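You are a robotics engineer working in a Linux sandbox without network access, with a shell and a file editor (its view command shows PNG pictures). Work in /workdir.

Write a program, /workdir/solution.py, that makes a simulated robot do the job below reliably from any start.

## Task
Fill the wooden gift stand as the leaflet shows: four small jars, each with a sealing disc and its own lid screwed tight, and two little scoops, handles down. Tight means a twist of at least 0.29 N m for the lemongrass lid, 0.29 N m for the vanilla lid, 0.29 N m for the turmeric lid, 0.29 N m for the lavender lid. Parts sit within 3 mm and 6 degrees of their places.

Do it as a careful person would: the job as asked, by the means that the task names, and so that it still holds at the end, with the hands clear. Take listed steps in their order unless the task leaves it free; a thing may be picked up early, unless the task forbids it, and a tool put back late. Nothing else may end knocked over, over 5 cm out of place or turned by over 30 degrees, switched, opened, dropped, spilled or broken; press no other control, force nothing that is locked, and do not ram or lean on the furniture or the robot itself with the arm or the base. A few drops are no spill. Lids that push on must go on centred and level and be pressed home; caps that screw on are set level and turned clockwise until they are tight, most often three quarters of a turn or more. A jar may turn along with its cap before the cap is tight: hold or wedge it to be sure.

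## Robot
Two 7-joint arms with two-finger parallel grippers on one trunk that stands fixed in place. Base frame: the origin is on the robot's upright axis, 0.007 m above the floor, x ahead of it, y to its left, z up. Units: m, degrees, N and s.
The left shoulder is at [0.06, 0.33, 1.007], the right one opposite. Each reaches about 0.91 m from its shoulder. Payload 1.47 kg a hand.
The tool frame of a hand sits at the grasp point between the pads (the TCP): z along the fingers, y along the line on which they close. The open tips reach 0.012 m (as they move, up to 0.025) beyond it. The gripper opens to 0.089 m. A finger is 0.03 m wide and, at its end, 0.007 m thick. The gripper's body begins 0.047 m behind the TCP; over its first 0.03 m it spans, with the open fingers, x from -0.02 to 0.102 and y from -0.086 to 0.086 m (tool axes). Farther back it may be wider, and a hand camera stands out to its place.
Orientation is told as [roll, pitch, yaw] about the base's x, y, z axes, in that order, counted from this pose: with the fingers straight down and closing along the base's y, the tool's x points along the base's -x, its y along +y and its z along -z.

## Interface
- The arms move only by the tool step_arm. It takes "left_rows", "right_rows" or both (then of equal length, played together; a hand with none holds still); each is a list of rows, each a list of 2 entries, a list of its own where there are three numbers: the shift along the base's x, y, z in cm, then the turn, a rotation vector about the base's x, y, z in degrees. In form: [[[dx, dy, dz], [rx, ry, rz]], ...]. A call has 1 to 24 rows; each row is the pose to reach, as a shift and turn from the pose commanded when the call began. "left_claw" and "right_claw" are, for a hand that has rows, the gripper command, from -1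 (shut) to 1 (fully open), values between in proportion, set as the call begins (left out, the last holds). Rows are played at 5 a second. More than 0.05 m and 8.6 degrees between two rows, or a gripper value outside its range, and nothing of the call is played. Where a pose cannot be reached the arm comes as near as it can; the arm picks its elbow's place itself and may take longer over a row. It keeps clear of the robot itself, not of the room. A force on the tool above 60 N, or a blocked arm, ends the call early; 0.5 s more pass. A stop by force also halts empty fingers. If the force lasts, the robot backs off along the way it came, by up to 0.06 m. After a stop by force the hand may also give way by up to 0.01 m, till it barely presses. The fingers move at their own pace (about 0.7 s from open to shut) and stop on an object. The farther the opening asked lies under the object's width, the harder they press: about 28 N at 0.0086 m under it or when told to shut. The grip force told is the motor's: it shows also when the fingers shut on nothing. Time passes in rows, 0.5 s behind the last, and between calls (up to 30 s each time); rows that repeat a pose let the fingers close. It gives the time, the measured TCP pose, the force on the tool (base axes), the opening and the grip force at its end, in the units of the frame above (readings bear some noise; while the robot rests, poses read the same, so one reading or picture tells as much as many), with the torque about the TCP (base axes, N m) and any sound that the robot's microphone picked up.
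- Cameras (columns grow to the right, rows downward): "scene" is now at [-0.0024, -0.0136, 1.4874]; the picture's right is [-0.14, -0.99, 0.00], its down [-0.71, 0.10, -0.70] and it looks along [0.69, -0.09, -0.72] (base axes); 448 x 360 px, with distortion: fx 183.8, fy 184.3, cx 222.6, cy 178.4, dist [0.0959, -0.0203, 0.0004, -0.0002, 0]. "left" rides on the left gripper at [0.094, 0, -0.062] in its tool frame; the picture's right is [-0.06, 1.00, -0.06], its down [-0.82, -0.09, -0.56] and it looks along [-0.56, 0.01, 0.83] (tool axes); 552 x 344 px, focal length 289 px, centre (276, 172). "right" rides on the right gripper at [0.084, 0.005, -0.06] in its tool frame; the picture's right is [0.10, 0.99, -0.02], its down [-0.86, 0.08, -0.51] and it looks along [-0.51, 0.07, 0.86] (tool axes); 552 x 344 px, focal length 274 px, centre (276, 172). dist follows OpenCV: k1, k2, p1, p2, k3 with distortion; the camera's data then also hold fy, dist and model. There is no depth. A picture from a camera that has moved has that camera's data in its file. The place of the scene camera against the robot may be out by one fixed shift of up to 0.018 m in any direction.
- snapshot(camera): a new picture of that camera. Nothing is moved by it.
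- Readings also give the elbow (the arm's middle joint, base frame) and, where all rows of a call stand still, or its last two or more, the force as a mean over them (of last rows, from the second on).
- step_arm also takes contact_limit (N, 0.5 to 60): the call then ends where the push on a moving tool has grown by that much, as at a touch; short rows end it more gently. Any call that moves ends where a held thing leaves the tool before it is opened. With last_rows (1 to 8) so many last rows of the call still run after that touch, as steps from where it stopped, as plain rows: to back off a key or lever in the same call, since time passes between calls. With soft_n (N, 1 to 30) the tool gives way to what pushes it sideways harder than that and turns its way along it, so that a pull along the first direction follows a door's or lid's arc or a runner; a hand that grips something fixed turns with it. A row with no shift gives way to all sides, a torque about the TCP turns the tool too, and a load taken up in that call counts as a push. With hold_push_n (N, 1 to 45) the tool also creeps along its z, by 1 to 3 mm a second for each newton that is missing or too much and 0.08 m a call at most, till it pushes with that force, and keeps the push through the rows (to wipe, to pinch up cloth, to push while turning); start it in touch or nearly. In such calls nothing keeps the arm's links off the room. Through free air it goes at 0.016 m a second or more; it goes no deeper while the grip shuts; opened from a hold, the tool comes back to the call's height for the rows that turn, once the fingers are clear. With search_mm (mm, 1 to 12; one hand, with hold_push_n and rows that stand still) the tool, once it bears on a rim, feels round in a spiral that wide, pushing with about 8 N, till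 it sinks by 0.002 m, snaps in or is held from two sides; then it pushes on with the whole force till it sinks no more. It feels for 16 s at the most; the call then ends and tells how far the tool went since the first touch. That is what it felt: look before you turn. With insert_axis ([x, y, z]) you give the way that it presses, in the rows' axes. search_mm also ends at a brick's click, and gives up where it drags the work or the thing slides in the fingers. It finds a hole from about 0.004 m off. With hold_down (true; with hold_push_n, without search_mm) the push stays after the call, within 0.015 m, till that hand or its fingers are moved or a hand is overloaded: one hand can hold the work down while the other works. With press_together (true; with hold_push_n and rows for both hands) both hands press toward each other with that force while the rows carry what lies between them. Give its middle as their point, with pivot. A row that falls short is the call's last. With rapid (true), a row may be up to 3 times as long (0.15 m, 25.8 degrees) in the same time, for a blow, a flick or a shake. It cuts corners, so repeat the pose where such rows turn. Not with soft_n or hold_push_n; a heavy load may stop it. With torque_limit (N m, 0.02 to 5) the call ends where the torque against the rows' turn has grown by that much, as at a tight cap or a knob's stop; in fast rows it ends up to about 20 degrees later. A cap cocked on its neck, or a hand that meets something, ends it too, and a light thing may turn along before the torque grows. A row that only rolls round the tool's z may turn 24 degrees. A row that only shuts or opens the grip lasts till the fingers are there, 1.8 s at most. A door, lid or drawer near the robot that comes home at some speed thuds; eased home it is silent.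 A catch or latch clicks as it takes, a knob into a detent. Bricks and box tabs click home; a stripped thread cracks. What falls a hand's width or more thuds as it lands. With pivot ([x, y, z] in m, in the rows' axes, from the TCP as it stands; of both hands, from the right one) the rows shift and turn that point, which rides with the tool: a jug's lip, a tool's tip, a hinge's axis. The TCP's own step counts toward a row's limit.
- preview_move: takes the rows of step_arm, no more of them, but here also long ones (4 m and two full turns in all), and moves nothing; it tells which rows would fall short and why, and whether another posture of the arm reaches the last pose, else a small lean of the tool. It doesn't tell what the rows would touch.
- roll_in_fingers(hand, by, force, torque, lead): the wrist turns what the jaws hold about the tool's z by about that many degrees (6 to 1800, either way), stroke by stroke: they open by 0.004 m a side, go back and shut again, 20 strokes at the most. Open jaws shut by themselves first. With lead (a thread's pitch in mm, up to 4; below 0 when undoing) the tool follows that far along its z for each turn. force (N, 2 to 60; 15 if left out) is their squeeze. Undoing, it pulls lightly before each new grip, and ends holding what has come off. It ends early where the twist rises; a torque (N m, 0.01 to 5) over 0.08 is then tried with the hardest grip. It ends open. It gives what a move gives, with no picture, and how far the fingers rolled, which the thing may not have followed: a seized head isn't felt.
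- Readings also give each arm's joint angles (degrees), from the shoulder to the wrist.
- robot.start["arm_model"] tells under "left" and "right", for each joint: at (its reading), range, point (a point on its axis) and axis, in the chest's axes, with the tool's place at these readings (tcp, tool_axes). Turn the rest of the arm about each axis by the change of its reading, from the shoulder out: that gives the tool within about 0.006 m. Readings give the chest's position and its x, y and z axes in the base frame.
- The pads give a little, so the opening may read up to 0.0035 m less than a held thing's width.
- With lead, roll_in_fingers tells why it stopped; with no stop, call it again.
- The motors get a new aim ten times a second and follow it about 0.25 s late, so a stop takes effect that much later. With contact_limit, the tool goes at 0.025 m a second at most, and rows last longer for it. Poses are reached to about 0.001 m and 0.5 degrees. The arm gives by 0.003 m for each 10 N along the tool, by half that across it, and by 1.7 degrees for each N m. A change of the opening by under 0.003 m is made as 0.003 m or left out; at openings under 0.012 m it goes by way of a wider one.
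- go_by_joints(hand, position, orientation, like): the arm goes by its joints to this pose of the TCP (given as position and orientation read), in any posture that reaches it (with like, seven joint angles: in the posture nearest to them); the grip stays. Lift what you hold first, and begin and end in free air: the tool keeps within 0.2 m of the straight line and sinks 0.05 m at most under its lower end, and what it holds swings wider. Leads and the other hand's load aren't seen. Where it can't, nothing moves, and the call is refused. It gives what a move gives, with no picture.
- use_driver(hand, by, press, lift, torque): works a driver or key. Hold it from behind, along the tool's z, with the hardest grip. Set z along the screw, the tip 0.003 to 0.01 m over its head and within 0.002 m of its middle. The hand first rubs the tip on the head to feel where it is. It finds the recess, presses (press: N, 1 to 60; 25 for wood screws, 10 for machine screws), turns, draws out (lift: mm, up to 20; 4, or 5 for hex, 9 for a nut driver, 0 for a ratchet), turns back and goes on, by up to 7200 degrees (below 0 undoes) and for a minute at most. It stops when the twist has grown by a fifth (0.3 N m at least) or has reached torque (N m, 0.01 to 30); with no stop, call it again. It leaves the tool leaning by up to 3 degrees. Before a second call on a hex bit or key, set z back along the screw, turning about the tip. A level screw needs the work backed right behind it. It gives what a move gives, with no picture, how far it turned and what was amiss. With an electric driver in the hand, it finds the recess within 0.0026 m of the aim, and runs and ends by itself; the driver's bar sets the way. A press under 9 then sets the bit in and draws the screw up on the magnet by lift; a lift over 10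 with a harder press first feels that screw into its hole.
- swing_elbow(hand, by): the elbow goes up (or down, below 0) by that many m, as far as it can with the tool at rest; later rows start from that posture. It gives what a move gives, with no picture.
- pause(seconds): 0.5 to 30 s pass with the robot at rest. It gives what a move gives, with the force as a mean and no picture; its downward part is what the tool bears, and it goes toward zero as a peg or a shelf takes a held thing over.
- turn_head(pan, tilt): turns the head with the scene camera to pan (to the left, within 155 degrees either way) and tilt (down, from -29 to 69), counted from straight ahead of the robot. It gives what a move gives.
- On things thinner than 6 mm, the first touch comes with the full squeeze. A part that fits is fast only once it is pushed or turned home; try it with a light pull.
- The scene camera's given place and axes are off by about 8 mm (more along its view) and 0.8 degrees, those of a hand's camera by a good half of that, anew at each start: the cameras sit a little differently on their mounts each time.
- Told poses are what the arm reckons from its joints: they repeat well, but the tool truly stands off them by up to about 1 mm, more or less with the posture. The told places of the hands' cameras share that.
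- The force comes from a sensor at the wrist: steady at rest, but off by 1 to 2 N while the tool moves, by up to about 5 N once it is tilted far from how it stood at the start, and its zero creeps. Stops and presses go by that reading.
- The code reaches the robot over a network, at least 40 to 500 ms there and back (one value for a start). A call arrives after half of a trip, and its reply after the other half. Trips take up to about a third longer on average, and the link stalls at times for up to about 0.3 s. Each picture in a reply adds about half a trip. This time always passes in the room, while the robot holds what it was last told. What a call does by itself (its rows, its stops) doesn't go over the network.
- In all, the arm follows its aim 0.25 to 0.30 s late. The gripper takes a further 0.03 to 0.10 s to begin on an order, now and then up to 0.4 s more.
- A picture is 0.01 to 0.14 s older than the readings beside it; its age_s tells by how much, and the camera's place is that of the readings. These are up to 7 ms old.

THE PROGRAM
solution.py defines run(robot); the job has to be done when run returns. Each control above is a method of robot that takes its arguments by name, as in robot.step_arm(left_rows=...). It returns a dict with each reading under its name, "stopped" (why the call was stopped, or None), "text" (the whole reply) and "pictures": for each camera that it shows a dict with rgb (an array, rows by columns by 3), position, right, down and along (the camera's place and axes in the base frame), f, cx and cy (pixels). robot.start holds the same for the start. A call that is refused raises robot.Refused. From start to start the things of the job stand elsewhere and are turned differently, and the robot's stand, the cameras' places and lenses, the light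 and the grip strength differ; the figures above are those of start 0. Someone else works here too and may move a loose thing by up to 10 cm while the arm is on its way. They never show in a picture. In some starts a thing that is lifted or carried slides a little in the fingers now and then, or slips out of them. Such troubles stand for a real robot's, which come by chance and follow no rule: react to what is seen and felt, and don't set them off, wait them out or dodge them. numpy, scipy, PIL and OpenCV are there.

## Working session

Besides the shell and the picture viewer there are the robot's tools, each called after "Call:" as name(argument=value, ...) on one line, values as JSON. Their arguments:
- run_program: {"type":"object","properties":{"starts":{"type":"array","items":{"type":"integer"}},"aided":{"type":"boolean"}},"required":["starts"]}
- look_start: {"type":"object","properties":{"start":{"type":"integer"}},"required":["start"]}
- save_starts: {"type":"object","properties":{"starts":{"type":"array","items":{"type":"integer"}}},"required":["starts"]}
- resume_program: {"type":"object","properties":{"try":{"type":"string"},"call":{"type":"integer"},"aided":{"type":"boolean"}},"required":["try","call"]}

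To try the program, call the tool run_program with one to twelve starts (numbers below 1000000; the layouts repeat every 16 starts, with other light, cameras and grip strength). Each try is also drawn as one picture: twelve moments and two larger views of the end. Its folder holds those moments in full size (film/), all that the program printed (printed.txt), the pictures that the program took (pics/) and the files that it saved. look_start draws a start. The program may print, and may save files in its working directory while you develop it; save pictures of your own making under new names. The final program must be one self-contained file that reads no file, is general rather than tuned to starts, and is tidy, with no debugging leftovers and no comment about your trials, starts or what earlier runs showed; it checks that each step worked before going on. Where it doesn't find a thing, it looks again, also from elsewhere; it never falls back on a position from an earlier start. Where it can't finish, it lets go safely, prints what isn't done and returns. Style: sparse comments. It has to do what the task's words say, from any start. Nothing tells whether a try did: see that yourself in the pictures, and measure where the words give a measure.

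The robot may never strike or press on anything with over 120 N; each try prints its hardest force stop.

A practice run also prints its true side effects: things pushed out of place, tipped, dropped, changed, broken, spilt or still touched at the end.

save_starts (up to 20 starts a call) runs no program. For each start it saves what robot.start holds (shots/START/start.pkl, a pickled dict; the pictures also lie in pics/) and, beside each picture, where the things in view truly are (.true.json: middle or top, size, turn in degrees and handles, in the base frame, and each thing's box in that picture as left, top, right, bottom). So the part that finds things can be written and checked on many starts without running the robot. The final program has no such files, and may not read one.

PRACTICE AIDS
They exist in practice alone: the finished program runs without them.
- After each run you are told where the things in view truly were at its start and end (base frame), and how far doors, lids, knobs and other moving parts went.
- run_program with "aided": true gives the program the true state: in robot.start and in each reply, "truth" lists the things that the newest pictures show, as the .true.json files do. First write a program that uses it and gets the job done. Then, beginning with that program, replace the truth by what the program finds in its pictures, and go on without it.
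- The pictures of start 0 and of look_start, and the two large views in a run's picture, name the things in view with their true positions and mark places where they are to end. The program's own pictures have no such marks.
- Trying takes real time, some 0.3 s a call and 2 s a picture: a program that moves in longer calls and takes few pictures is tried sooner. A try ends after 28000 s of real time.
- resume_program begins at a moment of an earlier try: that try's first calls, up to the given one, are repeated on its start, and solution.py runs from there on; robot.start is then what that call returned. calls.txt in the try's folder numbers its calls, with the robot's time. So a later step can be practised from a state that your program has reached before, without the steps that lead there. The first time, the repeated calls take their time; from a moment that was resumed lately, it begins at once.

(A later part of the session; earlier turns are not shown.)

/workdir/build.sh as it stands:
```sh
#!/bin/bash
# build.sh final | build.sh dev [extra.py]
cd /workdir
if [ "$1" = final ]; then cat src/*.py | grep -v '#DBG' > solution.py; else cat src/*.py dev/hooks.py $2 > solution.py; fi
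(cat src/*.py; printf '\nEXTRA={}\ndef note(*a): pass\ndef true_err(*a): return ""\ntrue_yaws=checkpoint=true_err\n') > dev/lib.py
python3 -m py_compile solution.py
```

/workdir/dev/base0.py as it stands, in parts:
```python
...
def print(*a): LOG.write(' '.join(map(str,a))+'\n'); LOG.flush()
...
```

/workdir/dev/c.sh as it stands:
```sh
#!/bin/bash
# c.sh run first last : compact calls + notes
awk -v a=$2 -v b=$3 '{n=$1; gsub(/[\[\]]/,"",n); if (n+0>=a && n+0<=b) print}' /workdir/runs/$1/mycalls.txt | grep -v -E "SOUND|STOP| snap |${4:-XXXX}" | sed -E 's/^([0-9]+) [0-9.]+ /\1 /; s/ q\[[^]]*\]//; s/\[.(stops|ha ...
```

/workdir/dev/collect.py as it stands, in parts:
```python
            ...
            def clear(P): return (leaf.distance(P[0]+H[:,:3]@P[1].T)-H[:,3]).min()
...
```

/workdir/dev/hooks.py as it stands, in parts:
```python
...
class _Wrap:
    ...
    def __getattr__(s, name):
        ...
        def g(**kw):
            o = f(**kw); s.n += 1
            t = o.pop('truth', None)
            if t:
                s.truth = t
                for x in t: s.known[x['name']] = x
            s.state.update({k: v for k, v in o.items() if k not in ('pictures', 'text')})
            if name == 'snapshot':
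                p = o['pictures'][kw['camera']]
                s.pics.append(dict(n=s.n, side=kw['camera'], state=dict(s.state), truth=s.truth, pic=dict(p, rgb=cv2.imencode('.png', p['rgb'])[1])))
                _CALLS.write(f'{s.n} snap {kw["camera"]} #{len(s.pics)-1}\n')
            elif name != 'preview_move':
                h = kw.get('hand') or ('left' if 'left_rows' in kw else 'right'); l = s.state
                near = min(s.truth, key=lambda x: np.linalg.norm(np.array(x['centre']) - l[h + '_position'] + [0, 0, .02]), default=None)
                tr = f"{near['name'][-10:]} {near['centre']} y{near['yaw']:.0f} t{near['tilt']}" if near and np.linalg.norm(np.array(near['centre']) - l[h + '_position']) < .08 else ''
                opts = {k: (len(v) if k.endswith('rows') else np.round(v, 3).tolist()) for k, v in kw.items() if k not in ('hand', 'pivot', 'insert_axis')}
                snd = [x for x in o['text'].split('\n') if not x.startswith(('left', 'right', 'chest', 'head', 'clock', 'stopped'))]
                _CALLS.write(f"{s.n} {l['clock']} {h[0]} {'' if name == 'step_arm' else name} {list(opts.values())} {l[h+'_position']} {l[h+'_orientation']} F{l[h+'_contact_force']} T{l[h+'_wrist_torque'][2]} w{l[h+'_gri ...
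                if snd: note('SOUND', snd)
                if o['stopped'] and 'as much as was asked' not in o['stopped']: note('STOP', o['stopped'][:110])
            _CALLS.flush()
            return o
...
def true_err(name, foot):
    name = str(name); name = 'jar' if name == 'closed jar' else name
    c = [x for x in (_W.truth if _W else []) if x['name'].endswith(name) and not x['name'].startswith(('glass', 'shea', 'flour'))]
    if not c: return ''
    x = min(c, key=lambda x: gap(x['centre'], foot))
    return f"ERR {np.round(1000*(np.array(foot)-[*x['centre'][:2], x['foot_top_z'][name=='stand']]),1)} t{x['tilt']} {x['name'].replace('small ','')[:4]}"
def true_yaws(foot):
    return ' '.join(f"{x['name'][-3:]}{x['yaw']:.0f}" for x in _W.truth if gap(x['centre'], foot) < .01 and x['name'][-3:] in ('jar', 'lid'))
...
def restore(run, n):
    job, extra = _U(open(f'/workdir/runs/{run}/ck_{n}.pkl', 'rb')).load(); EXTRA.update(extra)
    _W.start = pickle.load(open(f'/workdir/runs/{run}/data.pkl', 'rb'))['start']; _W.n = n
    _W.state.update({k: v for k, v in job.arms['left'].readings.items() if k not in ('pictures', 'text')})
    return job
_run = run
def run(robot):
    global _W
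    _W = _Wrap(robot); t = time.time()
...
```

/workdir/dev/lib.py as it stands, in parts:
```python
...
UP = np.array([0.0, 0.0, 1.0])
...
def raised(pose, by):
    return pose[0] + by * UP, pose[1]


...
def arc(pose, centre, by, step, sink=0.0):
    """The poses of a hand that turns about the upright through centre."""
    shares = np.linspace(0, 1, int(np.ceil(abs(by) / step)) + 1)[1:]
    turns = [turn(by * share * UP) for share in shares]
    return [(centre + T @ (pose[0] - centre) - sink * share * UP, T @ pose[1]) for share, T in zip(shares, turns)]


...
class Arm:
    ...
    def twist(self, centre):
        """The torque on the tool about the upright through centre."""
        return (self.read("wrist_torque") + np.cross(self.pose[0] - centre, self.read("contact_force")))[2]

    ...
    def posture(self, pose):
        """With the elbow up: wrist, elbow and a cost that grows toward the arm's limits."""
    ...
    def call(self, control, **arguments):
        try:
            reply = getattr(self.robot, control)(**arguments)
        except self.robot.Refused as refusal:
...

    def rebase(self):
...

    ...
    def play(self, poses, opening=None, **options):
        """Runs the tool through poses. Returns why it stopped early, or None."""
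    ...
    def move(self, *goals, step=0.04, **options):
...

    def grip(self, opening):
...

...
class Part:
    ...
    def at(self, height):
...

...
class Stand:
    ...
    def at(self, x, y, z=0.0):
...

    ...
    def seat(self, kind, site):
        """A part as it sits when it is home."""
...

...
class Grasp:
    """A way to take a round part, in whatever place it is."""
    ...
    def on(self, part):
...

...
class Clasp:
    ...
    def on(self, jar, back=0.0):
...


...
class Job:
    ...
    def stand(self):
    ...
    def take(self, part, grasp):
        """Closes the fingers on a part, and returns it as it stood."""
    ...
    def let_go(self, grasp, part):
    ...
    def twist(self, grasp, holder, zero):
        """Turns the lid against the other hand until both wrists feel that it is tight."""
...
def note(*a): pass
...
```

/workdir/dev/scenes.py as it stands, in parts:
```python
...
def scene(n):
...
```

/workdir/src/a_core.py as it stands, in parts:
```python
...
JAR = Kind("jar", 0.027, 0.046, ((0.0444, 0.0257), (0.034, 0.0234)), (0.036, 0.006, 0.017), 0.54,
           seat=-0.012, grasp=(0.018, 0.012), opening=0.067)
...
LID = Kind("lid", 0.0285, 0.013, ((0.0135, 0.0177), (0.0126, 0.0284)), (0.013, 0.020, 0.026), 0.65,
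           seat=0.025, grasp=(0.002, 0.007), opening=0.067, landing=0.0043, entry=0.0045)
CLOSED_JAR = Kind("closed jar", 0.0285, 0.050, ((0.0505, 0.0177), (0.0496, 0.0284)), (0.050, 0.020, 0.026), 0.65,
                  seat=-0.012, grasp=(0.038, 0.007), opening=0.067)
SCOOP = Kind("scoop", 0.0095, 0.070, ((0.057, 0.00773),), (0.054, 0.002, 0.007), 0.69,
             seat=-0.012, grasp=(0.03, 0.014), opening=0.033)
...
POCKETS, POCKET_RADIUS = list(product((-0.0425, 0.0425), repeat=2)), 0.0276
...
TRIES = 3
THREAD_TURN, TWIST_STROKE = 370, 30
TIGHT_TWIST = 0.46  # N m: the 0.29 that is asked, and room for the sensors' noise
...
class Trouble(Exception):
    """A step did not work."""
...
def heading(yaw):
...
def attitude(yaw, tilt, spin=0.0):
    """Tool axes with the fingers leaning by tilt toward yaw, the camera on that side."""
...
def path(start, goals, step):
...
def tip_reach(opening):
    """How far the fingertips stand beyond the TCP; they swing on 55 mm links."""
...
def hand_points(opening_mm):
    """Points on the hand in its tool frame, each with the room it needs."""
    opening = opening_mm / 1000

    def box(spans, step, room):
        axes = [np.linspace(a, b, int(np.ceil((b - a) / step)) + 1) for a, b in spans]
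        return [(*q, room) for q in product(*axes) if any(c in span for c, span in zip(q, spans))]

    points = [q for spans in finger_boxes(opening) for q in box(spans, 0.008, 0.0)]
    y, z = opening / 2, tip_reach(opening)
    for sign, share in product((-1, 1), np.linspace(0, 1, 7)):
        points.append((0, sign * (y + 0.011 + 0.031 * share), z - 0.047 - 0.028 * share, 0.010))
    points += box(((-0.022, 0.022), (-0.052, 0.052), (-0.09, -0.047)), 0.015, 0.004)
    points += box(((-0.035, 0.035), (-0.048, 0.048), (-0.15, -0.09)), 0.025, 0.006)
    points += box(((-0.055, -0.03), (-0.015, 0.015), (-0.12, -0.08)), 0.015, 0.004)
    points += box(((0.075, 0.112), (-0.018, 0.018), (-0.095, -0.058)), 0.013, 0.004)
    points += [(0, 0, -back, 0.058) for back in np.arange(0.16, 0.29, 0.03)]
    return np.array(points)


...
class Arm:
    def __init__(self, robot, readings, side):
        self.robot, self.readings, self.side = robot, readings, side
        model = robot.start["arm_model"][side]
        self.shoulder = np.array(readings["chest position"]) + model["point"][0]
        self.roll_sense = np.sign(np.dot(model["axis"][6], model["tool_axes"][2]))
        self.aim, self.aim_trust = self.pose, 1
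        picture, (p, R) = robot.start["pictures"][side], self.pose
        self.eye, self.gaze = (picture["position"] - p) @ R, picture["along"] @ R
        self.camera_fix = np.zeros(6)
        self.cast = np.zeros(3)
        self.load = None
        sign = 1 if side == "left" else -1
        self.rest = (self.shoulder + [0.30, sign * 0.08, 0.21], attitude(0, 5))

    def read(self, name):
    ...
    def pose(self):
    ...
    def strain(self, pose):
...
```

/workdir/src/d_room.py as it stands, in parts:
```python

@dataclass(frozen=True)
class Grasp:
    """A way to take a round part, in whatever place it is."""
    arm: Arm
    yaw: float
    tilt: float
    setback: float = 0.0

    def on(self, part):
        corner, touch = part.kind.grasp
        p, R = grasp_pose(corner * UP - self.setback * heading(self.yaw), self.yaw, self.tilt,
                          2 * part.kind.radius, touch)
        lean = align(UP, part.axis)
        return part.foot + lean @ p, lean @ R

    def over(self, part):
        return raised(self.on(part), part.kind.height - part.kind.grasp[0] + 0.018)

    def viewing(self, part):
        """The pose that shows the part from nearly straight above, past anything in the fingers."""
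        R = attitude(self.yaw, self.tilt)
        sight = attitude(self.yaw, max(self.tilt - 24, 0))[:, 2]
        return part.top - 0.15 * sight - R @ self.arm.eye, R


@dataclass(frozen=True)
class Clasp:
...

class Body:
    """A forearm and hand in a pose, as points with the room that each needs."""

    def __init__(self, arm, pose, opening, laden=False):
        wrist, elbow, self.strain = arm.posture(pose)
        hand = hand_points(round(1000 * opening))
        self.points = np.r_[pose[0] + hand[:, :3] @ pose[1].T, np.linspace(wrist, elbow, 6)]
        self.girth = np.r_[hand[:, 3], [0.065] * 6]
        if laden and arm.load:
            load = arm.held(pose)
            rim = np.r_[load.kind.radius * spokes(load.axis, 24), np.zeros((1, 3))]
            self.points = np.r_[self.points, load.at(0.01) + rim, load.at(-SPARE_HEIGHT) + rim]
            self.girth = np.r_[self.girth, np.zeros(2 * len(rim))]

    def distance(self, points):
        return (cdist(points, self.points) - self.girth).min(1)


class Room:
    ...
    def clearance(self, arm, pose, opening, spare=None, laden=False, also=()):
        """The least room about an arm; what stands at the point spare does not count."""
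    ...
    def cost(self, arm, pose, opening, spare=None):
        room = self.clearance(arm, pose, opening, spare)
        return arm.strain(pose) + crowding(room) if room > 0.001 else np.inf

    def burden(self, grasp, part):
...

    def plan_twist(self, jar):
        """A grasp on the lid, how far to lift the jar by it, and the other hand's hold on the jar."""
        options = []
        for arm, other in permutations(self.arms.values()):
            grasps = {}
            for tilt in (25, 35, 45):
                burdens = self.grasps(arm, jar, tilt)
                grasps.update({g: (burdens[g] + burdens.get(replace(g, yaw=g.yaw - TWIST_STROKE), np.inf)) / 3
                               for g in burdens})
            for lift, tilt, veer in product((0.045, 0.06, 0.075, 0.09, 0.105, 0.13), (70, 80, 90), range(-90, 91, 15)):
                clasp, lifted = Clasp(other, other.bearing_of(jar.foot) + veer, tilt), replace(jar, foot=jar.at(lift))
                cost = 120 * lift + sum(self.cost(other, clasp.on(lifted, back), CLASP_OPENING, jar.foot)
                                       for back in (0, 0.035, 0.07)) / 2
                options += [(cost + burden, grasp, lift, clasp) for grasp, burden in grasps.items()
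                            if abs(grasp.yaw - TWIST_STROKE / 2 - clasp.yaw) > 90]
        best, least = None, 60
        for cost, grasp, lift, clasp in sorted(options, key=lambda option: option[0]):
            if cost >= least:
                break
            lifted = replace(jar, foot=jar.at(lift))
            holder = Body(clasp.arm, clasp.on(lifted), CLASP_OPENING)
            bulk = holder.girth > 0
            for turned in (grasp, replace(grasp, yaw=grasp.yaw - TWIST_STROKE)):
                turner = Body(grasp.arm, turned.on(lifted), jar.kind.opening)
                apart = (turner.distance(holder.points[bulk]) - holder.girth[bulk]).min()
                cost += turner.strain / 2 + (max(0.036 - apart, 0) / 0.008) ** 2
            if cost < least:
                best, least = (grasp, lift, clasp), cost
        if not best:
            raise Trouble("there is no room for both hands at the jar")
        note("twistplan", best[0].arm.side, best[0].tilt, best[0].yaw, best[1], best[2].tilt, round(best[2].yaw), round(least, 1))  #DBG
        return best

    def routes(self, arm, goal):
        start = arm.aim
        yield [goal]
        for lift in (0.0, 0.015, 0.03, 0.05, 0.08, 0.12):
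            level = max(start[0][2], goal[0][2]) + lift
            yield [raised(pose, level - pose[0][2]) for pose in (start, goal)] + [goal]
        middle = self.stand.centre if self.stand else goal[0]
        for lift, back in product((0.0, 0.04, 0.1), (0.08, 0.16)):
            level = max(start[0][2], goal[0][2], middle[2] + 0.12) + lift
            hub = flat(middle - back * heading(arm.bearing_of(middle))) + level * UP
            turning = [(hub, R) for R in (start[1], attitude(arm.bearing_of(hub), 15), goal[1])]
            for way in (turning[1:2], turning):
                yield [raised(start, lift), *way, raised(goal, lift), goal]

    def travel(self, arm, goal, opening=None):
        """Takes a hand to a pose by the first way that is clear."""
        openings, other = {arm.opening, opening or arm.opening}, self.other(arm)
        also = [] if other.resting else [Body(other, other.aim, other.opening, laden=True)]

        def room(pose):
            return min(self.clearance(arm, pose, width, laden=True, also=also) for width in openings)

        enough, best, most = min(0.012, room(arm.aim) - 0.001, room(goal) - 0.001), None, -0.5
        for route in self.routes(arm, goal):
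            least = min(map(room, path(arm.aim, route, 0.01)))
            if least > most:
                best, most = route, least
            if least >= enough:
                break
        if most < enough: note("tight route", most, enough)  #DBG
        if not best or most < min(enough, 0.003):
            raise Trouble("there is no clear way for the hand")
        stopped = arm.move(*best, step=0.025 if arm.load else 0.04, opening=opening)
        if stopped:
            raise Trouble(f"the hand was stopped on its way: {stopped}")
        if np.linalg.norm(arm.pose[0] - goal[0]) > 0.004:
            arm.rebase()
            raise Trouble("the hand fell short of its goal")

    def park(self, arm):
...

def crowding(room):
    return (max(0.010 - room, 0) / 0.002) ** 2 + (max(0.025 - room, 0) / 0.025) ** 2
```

View /workdir/tmp/h1.png

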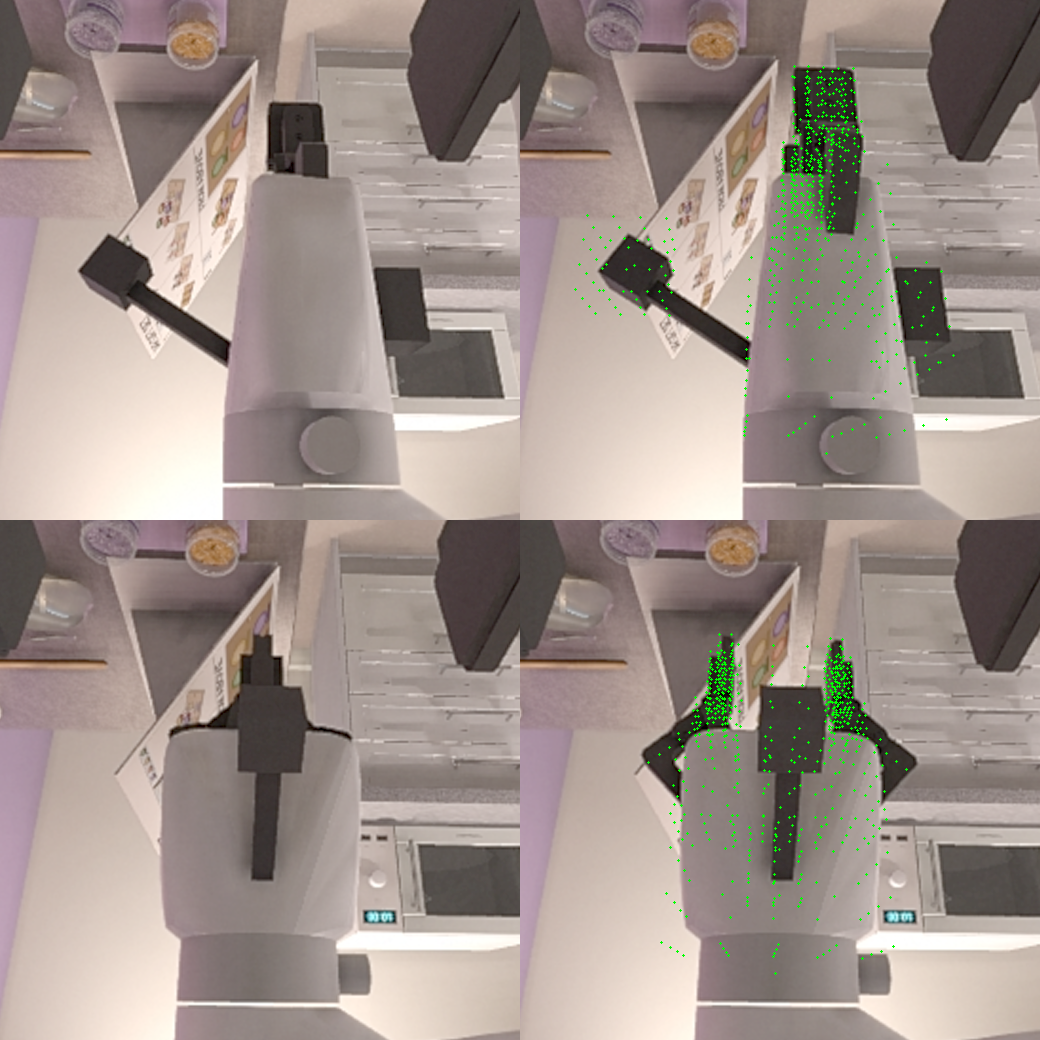

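```bash
cd /workdir && cp -r src src_v2 && python3 - <<'E'
import re
p='src/a_core.py'; s=open(p).read()
s=s.replace("""    points += [(0, 0, -back, 0.058)""","""    points += [(*q, 0.008) for q in np.linspace((0.03, 0, -0.125), (0.085, 0, -0.085), 7)]
    points += [(0, 0, -back, 0.058)""")
open(p,'w').write(s)
E
./build.sh dev; cat > tmp/p1.py <<'E'
import sys; sys.path.insert(0,'dev')
from scenes import *
J=scene(0); arm=J.arms['left']
jar=Part(CLOSED_JAR,np.zeros(3))
def press(yaw,tilt,spin,off=0):
    R=attitude(yaw,tilt,spin); c=[-0.015*np.sign(R[2,0]),-0.007*np.sign(R[2,1]),tip_reach(0)]
    return jar.top-off*heading(yaw)-R@c,R
def pts(pose,w):
    H=hand_points(w); return pose[0]+H[:,:3]@pose[1].T,H[:,3]
for pt in (35,45,55):
  for spin in (0,45,60,80,100,120):
    P,g=pts(press(180,pt,spin),0); low=(P[:,2]-g)[g>0].min()-0.05
    row=[]
    for lt in (30,40,50,60):
        d=[]
        for rel in range(-60,61,10):
            Q,h=pts(Grasp(arm,rel,lt).on(jar),57); D=cdist(P,Q)-g[:,None]-h; d.append(D.min())
        d=np.array(d); ok=np.arange(-60,61,10)[d>0.005]
        row.append(f'lt{lt}: max {1000*d.max():3.0f} '+(f'{ok.min():3d}..{ok.max():3d}' if len(ok) else '   -    '))
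    print(pt,f'{spin:3d} low {1000*low:3.0f} |',' | '.join(row))
E
python3 tmp/p1.py
```

```text
35   0 low  37 | lt30: max  -9    -     | lt40: max  -8    -     | lt50: max  -6    -     | lt60: max  -5    -    
35  45 low  33 | lt30: max  -9    -     | lt40: max  -6    -     | lt50: max  -4    -     | lt60: max  -1    -    
35  60 low  30 | lt30: max  -8    -     | lt40: max  -7    -     | lt50: max  -4    -     | lt60: max   2    -    
35  80 low  28 | lt30: max  -7    -     | lt40: max  -5    -     | lt50: max  -4    -     | lt60: max   3    -    
35 100 low  28 | lt30: max  -7    -     | lt40: max  -5    -     | lt50: max  -4    -     | lt60: max   3    -    
35 120 low  30 | lt30: max  -7    -     | lt40: max  -7    -     | lt50: max  -4    -     | lt60: max   2    -    
45   0 low  34 | lt30: max  -7    -     | lt40: max  -7    -     | lt50: max  -6    -     | lt60: max  -1    -    
45  45 low  20 | lt30: max  -5    -     | lt40: max  -3    -     | lt50: max  -2    -     | lt60: max   8 -30.. 50
45  60 low  16 | lt30: max  -4    -     | lt40: max  -3    -     | lt50: max   1    -     | lt60: max   4    -    
45  80 low  14 | lt30: max  -5    -     | lt40: max  -4    -     | lt50: max   3    -     | lt60: max   4    -    
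45 100 low  14 | lt30: max  -5    -     | lt40: max  -4    -     | lt50: max   3    -     | lt60: max   4    -    
45 120 low  13 | lt30: max  -4    -     | lt40: max  -3    -     | lt50: max   1    -     | lt60: max   4    -    
55   0 low  23 | lt30: max  -7    -     | lt40: max  -4    -     | lt50: max  -2    -     | lt60: max  -1    -    
55  45 low   7 | lt30: max  -4    -     | lt40: max   5    -     | lt50: max   7 -50.. 20 | lt60: max   7 -60.. 20
55  60 low   2 | lt30: max  -0    -     | lt40: max   1    -     | lt50: max   6 -60..-50 | lt60: max   5 -60..-60
55  80 low  -0 | lt30: max  -2    -     | lt40: max   5    -     | lt50: max   5 -60..-60 | lt60: max   4    -    
55 100 low  -0 | lt30: max  -2    -     | lt40: max   5    -     | lt50: max   5  60.. 60 | lt60: max   4    -    
55 120 low  -4 | lt30: max  -0    -     | lt40: max   1    -     | lt50: max   6  50.. 60 | lt60: max   5  60.. 60
```

```bash
cd /workdir && cat > tmp/p1.py <<'E'
import sys; sys.path.insert(0,'dev')
from scenes import *
J=scene(0); arm=J.arms['left']
jar=Part(CLOSED_JAR,np.zeros(3))
def press(yaw,tilt,spin,off=0):
    R=attitude(yaw,tilt,spin); c=[-0.015*np.sign(round(R[2,0],3)),-0.007*np.sign(round(R[2,1],3)),tip_reach(0)]
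    return jar.top-off*heading(yaw)-R@c,R
def pts(pose,w):
    H=hand_points(w); return pose[0]+H[:,:3]@pose[1].T,H[:,3]
for off in (0,0.018):
 for pt in (45,55,65):
  for spin in (0,25,45,90):
    P,g=pts(press(180,pt,spin,off),0); low=(P[:,2]-g)[g>0].min()-0.05
    row=[]
    for lt in (30,40,50,60):
        d=[];f=[]
        for rel in range(-60,61,10):
            Q,h=pts(Grasp(arm,rel,lt).on(jar),57); D=cdist(P,Q)-g[:,None]-h; d.append(min(D[g>0].min(),D[:,h>0].min())); f.append(D[g==0][:,h==0].min())
        d=np.array(d);f=np.array(f); ok=np.arange(-60,61,10)[(d>0.004)&(f>0.003)]
        row.append(f'lt{lt}:{1000*d[f>0.003].max() if (f>0.003).any() else -99:3.0f} '+(f'{ok.min():3d}..{ok.max():3d}' if len(ok) else '   -    '))
    print(off,pt,f'{spin:3d} low {1000*low:3.0f} |',' | '.join(row))
E
python3 tmp/p1.py
```

```text
0 45   0 low  34 | lt30:-11    -     | lt40: -6    -     | lt50: -6    -     | lt60: -3    -    
0 45  25 low  28 | lt30: -7    -     | lt40: -3    -     | lt50: -1    -     | lt60:  6 -60..-60
0 45  45 low  20 | lt30: -6    -     | lt40: -3    -     | lt50: -2    -     | lt60: 16 -50.. 50
0 45  90 low  15 | lt30: -5    -     | lt40: -4    -     | lt50: 11 -40.. 40 | lt60: 24 -50.. 50
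0 55   0 low  23 | lt30: -6    -     | lt40: -6    -     | lt50: -4    -     | lt60: -4    -    
0 55  25 low  16 | lt30: -4    -     | lt40: -1    -     | lt50: -2    -     | lt60: 12 -60..-20
0 55  45 low   7 | lt30: -4    -     | lt40:  5 -40..-40 | lt50: 16 -60.. 40 | lt60: 19 -60.. 30
0 55  90 low   0 | lt30: -3    -     | lt40: 11 -40.. 40 | lt50: 24 -40.. 40 | lt60: 25 -30.. 30
0 65   0 low   4 | lt30: -5    -     | lt40: -3    -     | lt50: -2    -     | lt60: 17 -40.. 40
0 65  25 low   3 | lt30:  6  30.. 40 | lt40:  6  30.. 40 | lt50:  8 -40.. 40 | lt60: 21 -50.. 40
0 65  45 low  -7 | lt30:  3    -     | lt40: 16 -50.. 20 | lt50: 19 -50.. 30 | lt60: 22 -60.. 20
0 65  90 low -15 | lt30: 11 -30.. 30 | lt40: 25 -20.. 20 | lt50: 25 -30.. 30 | lt60: 26 -30.. 30
0.018 45   0 low  34 | lt30: -6    -     | lt40: -4    -     | lt50: -4    -     | lt60: -4    -    
0.018 45  25 low  28 | lt30: -4    -     | lt40: -1    -     | lt50: -2    -     | lt60: 10 -50..-30
0.018 45  45 low  20 | lt30: -3    -     | lt40:  2    -     | lt50: 15 -40.. 20 | lt60: 28 -50.. 20
0.018 45  90 low  15 | lt30: -4    -     | lt40:  7 -20.. 20 | lt50: 25 -30.. 30 | lt60: 37 -30.. 30
0.018 55   0 low  23 | lt30: -5    -     | lt40: -5    -     | lt50: -2    -     | lt60: 11 -30.. 30
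0.018 55  25 low  16 | lt30:  2    -     | lt40:  7  40.. 40 | lt50:  7  30.. 40 | lt60: 23 -40.. 30
0.018 55  45 low   7 | lt30:  1    -     | lt40: 14 -40.. 10 | lt50: 27 -50.. 20 | lt60: 32 -50.. 10
0.018 55  90 low   0 | lt30:  5   0..  0 | lt40: 22 -30.. 30 | lt50: 37 -20.. 20 | lt60: 38 -30.. 30
0.018 65   0 low   4 | lt30: -5    -     | lt40: -3    -     | lt50: 14 -40.. 40 | lt60: 34 -30.. 30
0.018 65  25 low   3 | lt30: 17  20.. 40 | lt40: 15  20.. 30 | lt50: 22 -30.. 30 | lt60: 34 -30.. 30
0.018 65  45 low  -7 | lt30: 12 -20.. 20 | lt40: 27 -50.. 20 | lt50: 33 -50.. 20 | lt60: 34 -40.. 20
0.018 65  90 low -15 | lt30: 20 -30.. 30 | lt40: 35 -20.. 20 | lt50: 38 -30.. 30 | lt60: 39 -20.. 20
```

```bash
cd /workdir && python3 - <<'E'
import re
p='src/d_room.py'; s=open(p).read()
a=s.index('@dataclass(frozen=True)\nclass Clasp'); b=s.index('class Body')
s=s[:a]+'''@dataclass(frozen=True)
class Press:
    """A way to hold a jar down, with a corner of the shut fingers on the middle of its lid."""
    arm: Arm
    yaw: float
    tilt: float
    spin: float

    def on(self, jar, back=0.0):
        R = attitude(self.yaw, self.tilt, self.spin)
        corner = np.r_[-np.sign(R[2, :2]) * [0.015, 0.007], tip_reach(0) + back]
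        return jar.top - R @ corner, R


@lru_cache(maxsize=None)
def hands_crowding(yaw, tilt, press_tilt, press_spin):
    """How near a hand that turns a lid comes to one that presses on it with a yaw of zero."""
    jar = Part(CLOSED_JAR, np.zeros(3))
    poses = Grasp(None, yaw, tilt).on(jar), Press(None, 0, press_tilt, press_spin).on(jar)
    hands = hand_points(round(2000 * LID.radius)), hand_points(0)
    girth = hands[0][:, 3:] + hands[1][:, 3]
    apart = cdist(*[p + hand[:, :3] @ R.T for hand, (p, R) in zip(hands, poses)]) - girth
    return crowding(min(apart[girth > 0].min(), 2.5 * apart.min()))


'''+s[b:]
a=s.index('    def plan_twist'); b=s.index('    def routes')
s=s[:a]+'''    def plan_twist(self, jar):
        """A grasp on the lid, and a way for the other hand to hold the jar down meanwhile."""
        best, least = None, 80
        for arm, other in permutations(self.arms.values()):
            grasps, presses = {}, {}
            for tilt in (45, 50, 55, 60):
                burdens = self.grasps(arm, jar, tilt)
                grasps.update({g: (burdens[g] + burdens.get(replace(g, yaw=g.yaw - TWIST_STROKE), np.inf)) / 4
                               for g in burdens})
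            for yaw, tilt, spin in product(range(30, 151, 10), (40, 45, 50, 55), (-75, -50, 50, 75)):
                press = Press(other, -other.outward * yaw, tilt, spin)
                presses[press] = sum(self.cost(other, press.on(jar, back), 0, jar.foot) for back in (0, 0.03, 0.06)) / 2
            for grasp, press in product(grasps, presses):
                cost, facing = grasps[grasp] + presses[press], (grasp.yaw - press.yaw) % 360
                if cost < least and abs(facing - TWIST_STROKE / 2 - 180) <= 50:
                    cost += max(hands_crowding(facing - by, grasp.tilt, press.tilt, press.spin)
                                for by in (0, TWIST_STROKE))
                    if cost < least:
                        best, least = (grasp, press), cost
        if not best:
            raise Trouble("there is no room for both hands at the jar")
        note("twistplan", best[0].arm.side, best[0].tilt, best[0].yaw, best[1].tilt, best[1].yaw, best[1].spin, round(least, 1))  #DBG
        return best

'''+s[b:]
s=s.replace("""        room = self.clearance(arm, pose, opening, spare)
        return arm.strain(pose) + crowding(room) if room > 0.001 else np.inf
""","""        return arm.strain(pose) + crowding(self.clearance(arm, pose, opening, spare))
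""")
s=s.replace("""def crowding(room):
""","""def crowding(room):
    if room < 0.001:
        return np.inf
""")
open(p,'w').write(s)
p='src/a_core.py'; s=open(p).read()
s=s.replace("""        sign = 1 if side == "left" else -1
        self.rest = (self.shoulder + [0.30, sign * 0.08, 0.21]""","""        self.outward = 1 if side == "left" else -1
        self.rest = (self.shoulder + [0.30, self.outward * 0.08, 0.21]""")
s=s.replace("TWIST_STROKE = 370, 30","TWIST_STROKE = 370, 20")
open(p,'w').write(s)
E
./build.sh dev; cat > tmp/p2.py <<'E'
import sys,time; sys.path.insert(0,'dev')
from scenes import *
out=[]
lib.note=lambda *a: out.append(a[1][0]+'%d/%d p%d/%d/%d c%.0f'%a[2:])
for n in range(16):
    J=scene(n); J.room.loose=[p for p in J.room.loose if p.kind is SCOOP]; J.stand.filled={(k,s) for k in (JAR,LID) for s in POCKETS}; out.clear(); t=time.time()
    for site in sorted(POCKETS,key=lambda s:(J.stand.at(*s)[0]>J.stand.centre[0],J.stand.at(*s)[1])):
        try: J.room.plan_twist(J.stand.seat(CLOSED_JAR,site))
        except Trouble: out.append('---')
    print(n,J.stand.centre[:2].round(2),' | '.join(out),round(time.time()-t))
E
python3 tmp/p2.py
```

```text
0 [ 0.56 -0.08] r50/80 p55/-120/50 c2 | l50/-70 p55/90/-50 c2 | r55/70 p50/-110/50 c2 | r50/100 p55/-80/50 c2 8
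1 [ 0.58 -0.02] r50/80 p55/-100/50 c2 | l50/-70 p55/110/-50 c2 | r50/80 p55/-110/50 c2 | l50/-60 p55/110/-50 c3 6
2 [ 0.58 -0.16] r50/70 p55/-110/50 c2 | l60/10 p50/130/-50 c3 | r55/90 p50/-90/50 c3 | l45/-70 p55/100/-50 c5 6
3 [0.65 0.08] r50/90 p55/-100/50 c2 | l50/-60 p55/110/-50 c2 | l45/-60 p55/60/-75 c2 | l50/-50 p50/80/-75 c4 5
4 [0.68 0.1 ] r50/90 p55/-100/50 c2 | r45/90 p55/-50/75 c2 | r55/90 p50/-90/50 c3 | r50/80 p50/-70/75 c4 5
5 [ 0.62 -0.04] r50/80 p55/-100/50 c2 | l50/-70 p55/110/-50 c2 | r55/90 p50/-90/50 c2 | l50/-70 p50/60/-75 c5 5
6 [0.65 0.08] r50/90 p55/-100/50 c2 | l50/-50 p55/110/-50 c4 | r55/90 p50/-90/50 c2 | l50/-60 p50/70/-75 c3 5
7 [ 0.6  -0.16] r50/80 p55/-100/50 c2 | l50/-70 p55/110/-50 c2 | r55/90 p50/-90/-50 c3 | l45/-60 p55/110/-50 c5 5
8 [0.55 0.07] r50/90 p55/-100/50 c2 | r50/10 p50/-140/75 c2 | r50/90 p55/-110/50 c2 | l50/-60 p55/110/-50 c2 6
9 [0.51 0.03] r50/90 p55/-100/50 c2 | r45/10 p55/-130/75 c2 | r50/90 p55/-110/50 c2 | r45/90 p55/-60/75 c3 6
10 [ 0.67 -0.14] r55/90 p50/-90/50 c2 | l50/-70 p55/100/-50 c2 | r50/90 p50/-60/75 c3 | r45/70 p55/-70/75 c2 5
11 [ 0.59 -0.08] r50/80 p55/-110/50 c2 | r50/80 p55/-120/50 c2 | r55/80 p50/-100/50 c2 | r50/100 p55/-80/50 c2 5
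12 [0.69 0.05] r55/80 p50/-100/50 c2 | l50/-60 p55/100/-50 c2 | l45/-60 p55/60/-75 c3 | r45/70 p55/-70/75 c2 5
13 [ 0.53 -0.08] r50/80 p55/-110/50 c2 | l50/-80 p55/100/-50 c2 | r50/80 p55/-110/50 c2 | l50/-70 p55/110/-50 c2 5
14 [0.61 0.03] r50/90 p55/-110/50 c2 | l50/-60 p55/100/-50 c2 | r55/80 p50/-100/50 c2 | l50/-60 p55/100/-50 c2 5
15 [ 0.57 -0.1 ] r50/80 p55/-100/50 c2 | l60/10 p50/130/-50 c3 | l45/-70 p55/50/-75 c2 | l45/-60 p55/110/-50 c4 5
```

```bash
cd /workdir && cat > dev/x3.py <<'E'

def give(R): return R @ np.diag([0.00015, 0.00015, 0.0003]) @ R.T
def bear(arm, force, zero, lateral=True):
    for _ in range(5):
        missing = force * UP - (arm.read("contact_force") - zero)
        if not lateral: missing = missing * UP
        if np.linalg.norm(missing) < 2.5: return
        st = arm.play(path(arm.aim, [(arm.aim[0] - give(arm.aim[1]) @ missing, arm.aim[1])], 0.002) + [(arm.aim[0] - give(arm.aim[1]) @ missing, arm.aim[1])] * 2)
        if st: return
def reset(job, a):
    job.room.park(a)
    a.call('go_by_joints', hand=a.side, position=a.read('position').tolist(), orientation=a.read('orientation').tolist(), like=[0, 0, 0, 90, 0, 90, 0]); a.rebase()
def exp_tighten(job, site, top=0.7, undo=True):
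    seat = job.stand.seat(CLOSED_JAR, site)
    grasp, press = job.room.plan_twist(seat)
    for a in job.arms.values(): reset(job, a)
    arm, holder, jar = grasp.arm, press.arm, job.take(seat, grasp)
    arm.load = None; arm.grip(0.063)
    job.room.travel(holder, press.on(jar, 0.06), 0.0)
    holder.move(raised(press.on(jar), 0.003), step=0.005, contact_limit=4)
    holder.play([holder.aim] * 4); arm.play([arm.aim] * 4)
    F0 = {a: a.read("contact_force") for a in (arm, holder)}; T0 = {a: a.twist(jar.foot) for a in (arm, holder)}
    def log(tag):
        t = [a.twist(jar.foot) - T0[a] for a in (arm, holder)]
        note('X', tag, '%.2f %.2f = %.2f' % (*t, sum(t)), np.round(arm.read("contact_force") - F0[arm]), np.round(holder.read("contact_force") - F0[holder]), true_yaws(jar.foot), true_err(LID, jar.at(0.037))[3:-5])
        return sum(t)
    note('X elbows', arm.read('elbow'), arm.posture(arm.aim)[1], holder.read('elbow'), holder.posture(holder.aim)[1])
    holder.move(raised(holder.aim, -0.008), step=0.002, contact_limit=3); log('touch %.1f' % (1000 * (holder.pose[0] - press.on(jar)[0])[2]))
    bear(holder, 48, F0[holder]); log('pressed')
    for _ in range(3): arm.play([arm.aim] * 4); log('still')
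    arm.grip(0); arm.play([arm.aim] * 4); log('gripped')
    up = arm.aim
    bear(arm, 15, F0[arm], False); log('both')
    turned = 0
    while turned < 24:
        arm.play(arc(arm.aim, jar.foot, -3, 1.5) + arc(arm.aim, jar.foot, -3, 3) * 4); turned += 3
        if log('turn %d' % turned) > top: break
    arm.call('pause', seconds=3); log('pause')
    while undo and turned > 0:
        arm.play(arc(arm.aim, jar.foot, 3, 1.5) + arc(arm.aim, jar.foot, 3, 3) * 4); turned -= 3; log('back %d' % turned)
    bear(arm, 0, F0[arm], False); arm.grip(0.063); log('open')
    holder.move(raised(press.on(jar), 0.003), step=0.004); holder.move(press.on(jar, 0.06), step=0.01); job.room.park(holder)
    job.let_go(replace(grasp, yaw=grasp.yaw - turned), jar)
def dev_run(robot):
    job = restore('016_start1', 260)
    for a in job.arms.values(): a.outward = 1 if a.side == 'left' else -1
    exp_tighten(job, job.stand.sites['turmeric'])
E
python3 - <<'E'
p='/workdir/dev/hooks.py'; s=open(p).read()
s=s.replace("'clock', 'stopped'))]","'clock', 'stopped', 'stops so far', 'hardest press'))]")
s=s.replace("_run = run\n","_run = run\ndef print(*a): note('PRINT', *a)\n")
open(p,'w').write(s)
E
sed -i 's/{arm.opening, opening or arm.opening}/{arm.opening, arm.opening if opening is None else opening}/' src/d_room.py
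./build.sh dev dev/x3.py
```

```text
(no output)
```

Call:
resume_program(try="016_start1", call=260, aided=true)

```text
start 1: the program ran to its end; ended at 625 s after 59 calls; force stops 0; side effects: none; picture: runs/018_start1/film.png
truly, at the start (base frame, m): gift stand middle [0.578, -0.015, 0.904], turned -89.0 degrees; small lemongrass jar middle [0.525, 0.297, 0.926], turned 99.0 degrees; sealing disc middle [0.51, -0.236, 0.907], turned -166.0 degrees; small vanilla jar middle [0.6, 0.32, 0.926], turned -64.0 degrees; sealing disc middle [0.528, -0.309, 0.907], turned -166.0 degrees; small turmeric jar middle [0.479, 0.232, 0.926], turned -94.0 degrees; sealing disc middle [0.547, -0.383, 0.907], turned -166.0 degrees; small lavender jar middle [0.577, 0.211, 0.926], turned 103.0 degrees; sealing disc middle [0.566, -0.456, 0.907], turned -166.0 degrees; little wooden scoop middle [0.495, 0.168, 0.938], turned 117.0 degrees; little wooden scoop middle [0.599, 0.151, 0.938], turned 133.0 degrees; lemongrass lid middle [0.579, -0.207, 0.909], turned 110.0 degrees; vanilla lid middle [0.646, -0.43, 0.909], turned -60.0 degrees; turmeric lid middle [0.619, -0.364, 0.909], turned 110.0 degrees; lavender lid middle [0.609, -0.278, 0.909], turned 52.0 degrees; jar board middle [0.554, 0.232, 0.903], turned -88.0 degrees
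truly, at the end (base frame, m): gift stand middle [0.579, -0.014, 0.904], turned -89.0 degrees; small lemongrass jar middle [0.62, 0.029, 0.924], turned 69.0 degrees; small vanilla jar middle [0.622, -0.055, 0.924], turned -55.0 degrees; sealing disc middle [0.62, 0.029, 0.943], turned -130.0 degrees; small turmeric jar middle [0.535, 0.027, 0.924], turned -169.0 degrees; sealing disc middle [0.538, -0.056, 0.943], turned -126.0 degrees; small lavender jar middle [0.538, -0.056, 0.924], turned 93.0 degrees; sealing disc middle [0.622, -0.055, 0.943], turned -125.0 degrees; little wooden scoop middle [0.495, 0.168, 0.938], turned 117.0 degrees; lemongrass lid middle [0.579, -0.207, 0.909], turned 110.0 degrees; vanilla lid middle [0.646, -0.43, 0.909], turned -60.0 degrees; turmeric lid middle [0.535, 0.027, 0.944], turned 170.0 degrees; lavender lid middle [0.609, -0.278, 0.909], turned 52.0 degrees; jar board middle [0.554, 0.232, 0.903], turned -88.0 degrees; power key middle [0.749, 0.129, 0.958], slid to -0.0 (shut 0.0, open 0.002); tare key middle [0.757, 0.175, 0.958], slid to -0.0 (shut 0.0, open 0.002)
truly, parts that move: power key slides from 0 (shut) to 2 (open) mm: -0 at the start, -0 to -0 on the way, -0 at the end; tare key slides from 0 (shut) to 2 (open) mm: -0 at the start, -0 to -0 on the way, -0 at the end
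```

```bash
cd /workdir && cut -c1-170 runs/018_start1/log.txt
```

```text
[260] twistplan left 50 -70 55 110 -50 1.9000
[267] take closed jar 0.9236 0.8542 0.0000 ERR [ 0.4 -0.2 -0.4] t0 turm
[275] X elbows [0.119  0.3009 1.297 ] [0.1196 0.303  1.2974] [ 0.2279 -0.2892  1.2489] [ 0.2243 -0.2776  1.2496]
[276] X touch -1.2 -0.03 -0.03 = -0.06 [0. 0. 0.] [-0.  0.  1.] jar-172 lid170  [ 0.4 -0.2 -0.4] t0
[281] X pressed 0.01 0.04 = 0.05 [-0.  0. -0.] [-3. -8. 37.] jar-171 lid170  [-0.6 -0.2  0.6] t0
[282] X still 0.02 -0.01 = 0.01 [-0.  0.  0.] [-3. -8. 37.] jar-171 lid170  [-0.6 -0.2  0.6] t0
[283] X still -0.02 0.02 = -0.01 [ 0.  0. -0.] [-3. -8. 37.] jar-171 lid170  [-0.6 -0.2  0.6] t0
[284] X still -0.01 -0.00 = -0.01 [0. 0. 0.] [-3. -8. 37.] jar-171 lid170  [-0.6 -0.2  0.6] t0
[286] X gripped -0.04 -0.00 = -0.04 [3. 0. 2.] [-3. -8. 37.] jar-171 lid170  [-0.6 -1.2  0.6] t0
[291] X both -0.02 0.04 = 0.02 [-5.  7. 13.] [-1. -8. 36.] jar-171 lid170  [-0.6 -1.2 -0.4] t0
[292] X turn 3 0.13 -0.10 = 0.03 [-4.  6. 13.] [-2. -7. 36.] jar-171 lid168  [-0.6 -1.2  0.6] t0
[293] X turn 6 0.20 -0.08 = 0.12 [-4.  6. 13.] [-1. -7. 36.] jar-172 lid165  [-0.6 -1.2  0.6] t0
[294] X turn 9 0.23 -0.08 = 0.15 [-4.  6. 13.] [-1. -7. 36.] jar-172 lid162  [-0.6 -1.2  0.6] t0
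[295] X turn 12 0.23 -0.09 = 0.14 [-5.  6. 13.] [-1. -6. 36.] jar-174 lid159  [-0.6 -1.2  0.6] t0
[296] X turn 15 0.19 -0.07 = 0.11 [-4.  6. 13.] [-1. -6. 36.] jar-177 lid156  [-0.6 -0.2  0.6] t0
[297] X turn 18 0.26 -0.09 = 0.17 [-4.  5. 13.] [-1. -6. 36.] jar-179 lid153  [-0.6 -0.2  0.6] t0
[298] X turn 21 0.19 -0.08 = 0.10 [-2.  4. 12.] [-0. -5. 36.] jar178 lid150  [-0.6 -0.2  0.6] t0
[299] X turn 24 0.23 -0.11 = 0.12 [-2.  5. 13.] [ 0. -5. 36.] jar175 lid147  [-0.6 -1.2  0.6] t0
[300] X pause 0.07 -0.04 = 0.03 [-1.  5. 13.] [ 0. -5. 36.] jar175 lid146  [-0.6 -1.2  0.6] t0
[301] X back 21 -0.13 0.06 = -0.07 [-4.  7. 14.] [ 1. -5. 36.] jar177 lid149  [-0.6 -0.2  0.6] t0
[302] X back 18 -0.20 0.09 = -0.11 [-2.  5. 12.] [ 1. -5. 36.] jar179 lid152  [-0.6 -0.2  0.6] t0
[303] X back 15 -0.10 0.09 = -0.01 [-3.  5. 12.] [ 0. -6. 36.] jar-178 lid155  [-0.6 -0.2  0.6] t0
[304] X back 12 -0.16 0.08 = -0.08 [-2.  5. 12.] [ 0. -6. 36.] jar-175 lid158  [-0.6 -0.2  0.6] t0
[305] X back 9 -0.18 0.11 = -0.08 [-3.  6. 13.] [ 0. -6. 36.] jar-173 lid161  [-0.6 -0.2  0.6] t0
[306] X back 6 -0.13 0.08 = -0.05 [-2.  5. 12.] [ 0. -6. 36.] jar-170 lid164  [-0.6 -0.2  0.6] t0
[307] X back 3 -0.22 0.08 = -0.14 [-2.  5. 13.] [ 0. -6. 36.] jar-169 lid167  [-0.6 -0.2  0.6] t0
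[308] X back 0 -0.14 0.09 = -0.04 [-3.  5. 12.] [ 0. -6. 36.] jar-169 lid170  [-0.6 -0.2  0.6] t0
[314] X open -0.01 -0.05 = -0.06 [0. 0. 0.] [-1. -6. 36.] jar-169 lid170  [-0.6 -1.2  0.6] t0
[319] END real 391 cpu 4 pics 2
```

```bash
cd /workdir && dev/c.sh 018_start1 273 293 " X " | cut -c1-140; dev/c.sh 018_start1 308 319 " X " | cut -c1-140; grep -E "^(27[7-9]|28[01]) " runs/018_start1/calls.txt | cut -c1-300; tail -3 runs/018_start1/calls.txt | cut -c1-200
```

```text
273 r [4 13] [.5456 .0198 .9797] [-47.8 31.5 -134.4] F[1.8 1.8 .5] T.3 w.0/2.9 rmeric lid [.535 .028 .944] y170 t0 
274 r [4] [.5457 .0196 .9799] [-47.8 31.5 -134.4] F[1.8 1.9 .3] T.31 w.0/21.5 rmeric lid [.535 .028 .944] y170 t0 
275 l [4] [.5339 .0329 .9645] [.4 49.9 11.3] F[-.3 .7 .4] T.01 w.0627/.1 rmeric lid [.535 .028 .944] y170 t0 
276 r [3 6] [.5458 .0196 .9756] [-47.8 31.5 -134.4] F[1.7 1.8 1.9] T.28 w.0/21.2 rmeric lid [.535 .028 .944] y170 t0 row 6  TOUCH
277 r [8] [.5462 .02 .9738] [-47.8 31.6 -134.3] F[-2.5 -4.8 13.7] T.37 w.0/21.5 rmeric lid [.536 .028 .944] y170 t0 
278 r [7] [.5462 .02 .9734] [-47.8 32.0 -134.4] F[-1.1 -5.5 22.7] T.42 w.0/21.2 rmeric lid [.536 .028 .944] y170 t1 
279 r [6] [.5463 .0202 .9733] [-47.9 32.3 -134.4] F[-2.4 -6.7 29.0] T.29 w.0/21.0 rmeric lid [.536 .028 .944] y170 t1 
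280 r [5] [.5462 .0201 .9733] [-47.9 32.6 -134.4] F[-.7 -6.2 32.9] T.39 w.0/21.4 rmeric lid [.536 .028 .944] y170 t1 
281 r [5] [.5459 .02 .9732] [-48.0 32.8 -134.4] F[-.8 -6.1 37.5] T.45 w.0/2.9 rmeric lid [.536 .028 .944] y170 t0 
282 l [4] [.533 .0328 .9646] [.3 49.9 11.3] F[-.4 .7 .4] T.03 w.0627/.1 aling disc [.535 .029 .943] y-178 t0 
283 l [4] [.533 .0328 .9646] [.3 49.9 11.2] F[-.1 .9 .3] T-.01 w.0627/.1 aling disc [.535 .029 .943] y-178 t0 
284 l [4] [.533 .0328 .9645] [.3 49.9 11.2] F[-.3 1.0 .6] T.0 w.0627/.1 aling disc [.536 .029 .943] y-178 t0 
285 l [2 -1.0] [.5338 .0332 .9654] [.1 5.0 11.2] F[2.2 1.0 2.2] T.01 w.0566/27.3 rmeric lid [.536 .029 .944] y170 t0 
286 l [4] [.5338 .0332 .9654] [.1 5.0 11.2] F[2.5 1.2 2.0] T-.01 w.0566/27.5 rmeric lid [.536 .029 .944] y170 t0 
287 l [5] [.5339 .0333 .9653] [.1 5.0 11.2] F[.4 3.0 7.1] T-.01 w.0566/27.9 rmeric lid [.536 .029 .944] y170 t0 
288 l [4] [.5339 .0333 .9653] [.1 5.1 11.3] F[-1.4 5.1 9.9] T-.02 w.0566/27.6 rmeric lid [.536 .029 .944] y170 t0 
289 l [4] [.534 .0333 .9653] [.1 5.1 11.3] F[-2.1 5.3 11.7] T-.01 w.0566/28.0 rmeric lid [.536 .029 .944] y170 t0 
290 l [4] [.534 .0333 .9653] [.1 5.2 11.3] F[-2.7 5.7 12.9] T.0 w.0566/27.6 rmeric lid [.536 .029 .944] y170 t0 
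291 l [4] [.5341 .0333 .9653] [.2 5.1 11.3] F[-5.3 8.0 13.6] T-.03 w.0566/28.0 rmeric lid [.536 .029 .944] y170 t0 
292 l [6] [.5346 .0333 .9653] [.3 5.2 107.9] F[-3.9 7.1 13.0] T.12 w.0566/27.9 rmeric lid [.536 .029 .944] y168 t0 
293 l [6] [.5348 .0334 .9652] [.2 5.3 104.9] F[-4.8 6.9 13.0] T.19 w.0566/27.3 rmeric lid [.536 .029 .944] y165 t0 
308 l [6] [.535 .0328 .9651] [.1 5.3 109.7] F[-3.5 6.0 12.5] T-.14 w.0566/27.8 rmeric lid [.536 .028 .944] y170 t0 
309 l [5] [.535 .0329 .9651] [.2 5.3 109.9] F[-2.3 5.5 9.4] T-.11 w.0566/28.3 rmeric lid [.536 .028 .944] y170 t0 
310 l [5] [.5348 .0332 .9651] [.1 5.3 11.0] F[1.1 2.8 6.2] T.0 w.0566/27.9 rmeric lid [.536 .029 .944] y170 t0 
311 l [4] [.5346 .0335 .9655] [.1 5.3 11.0] F[2.0 2.1 4.5] T.0 w.0566/28.0 rmeric lid [.536 .029 .944] y170 t0 
312 l [4] [.5345 .0335 .9655] [.1 5.2 11.0] F[2.8 1.9 2.9] T-.01 w.0566/27.8 rmeric lid [.536 .029 .944] y170 t0 
313 l [4] [.5344 .0335 .9655] [.1 5.2 11.0] F[3.2 1.7 1.6] T.01 w.0566/27.5 rmeric lid [.536 .029 .944] y170 t0 
314 l [2 .416] [.5338 .0332 .9658] [.0 5.2 109.9] F[-.2 .7 .7] T.0 w.0627/.1 rmeric lid [.536 .029 .944] y170 t0 
315 r [9] [.5456 .0194 .9791] [-47.6 31.8 -134.4] F[1.5 1.4 .6] T.24 w.0/21.5 rmeric lid [.535 .027 .944] y170 t0 
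316 r [7] [.562 -.0266 1.0112] [-47.6 31.9 -134.4] F[1.4 1.4 .4] T.23 w.0/21.6 aling disc [.538 -.056 .943] y-126 t0 
317 r [13] [.3597 -.4098 1.217] [-.1 4.9 18.0] F[-.3 .0 .1] T.01 w.0/21.4 
318 l [2 .506] [.5348 .0334 .9649] [.1 5.2 11.0] F[-.5 .6 .5] T.04 w.0669/.2 aling disc [.534 .028 .943] y-176 t0 
319 l [5] [.5335 .033 .9936] [.1 5.2 11.0] F[-.4 .5 .1] T.03 w.0669/.1 rmeric lid [.535 .027 .944] y170 t0 
[319] END real 391 cpu 4 pics 2
277 538.9 s step_arm
278 541.2 s step_arm
279 543.4 s step_arm
280 545.3 s step_arm
281 547.1 s step_arm
317 621.1 s step_arm
318 622.6 s step_arm
319 624.5 s step_arm
```

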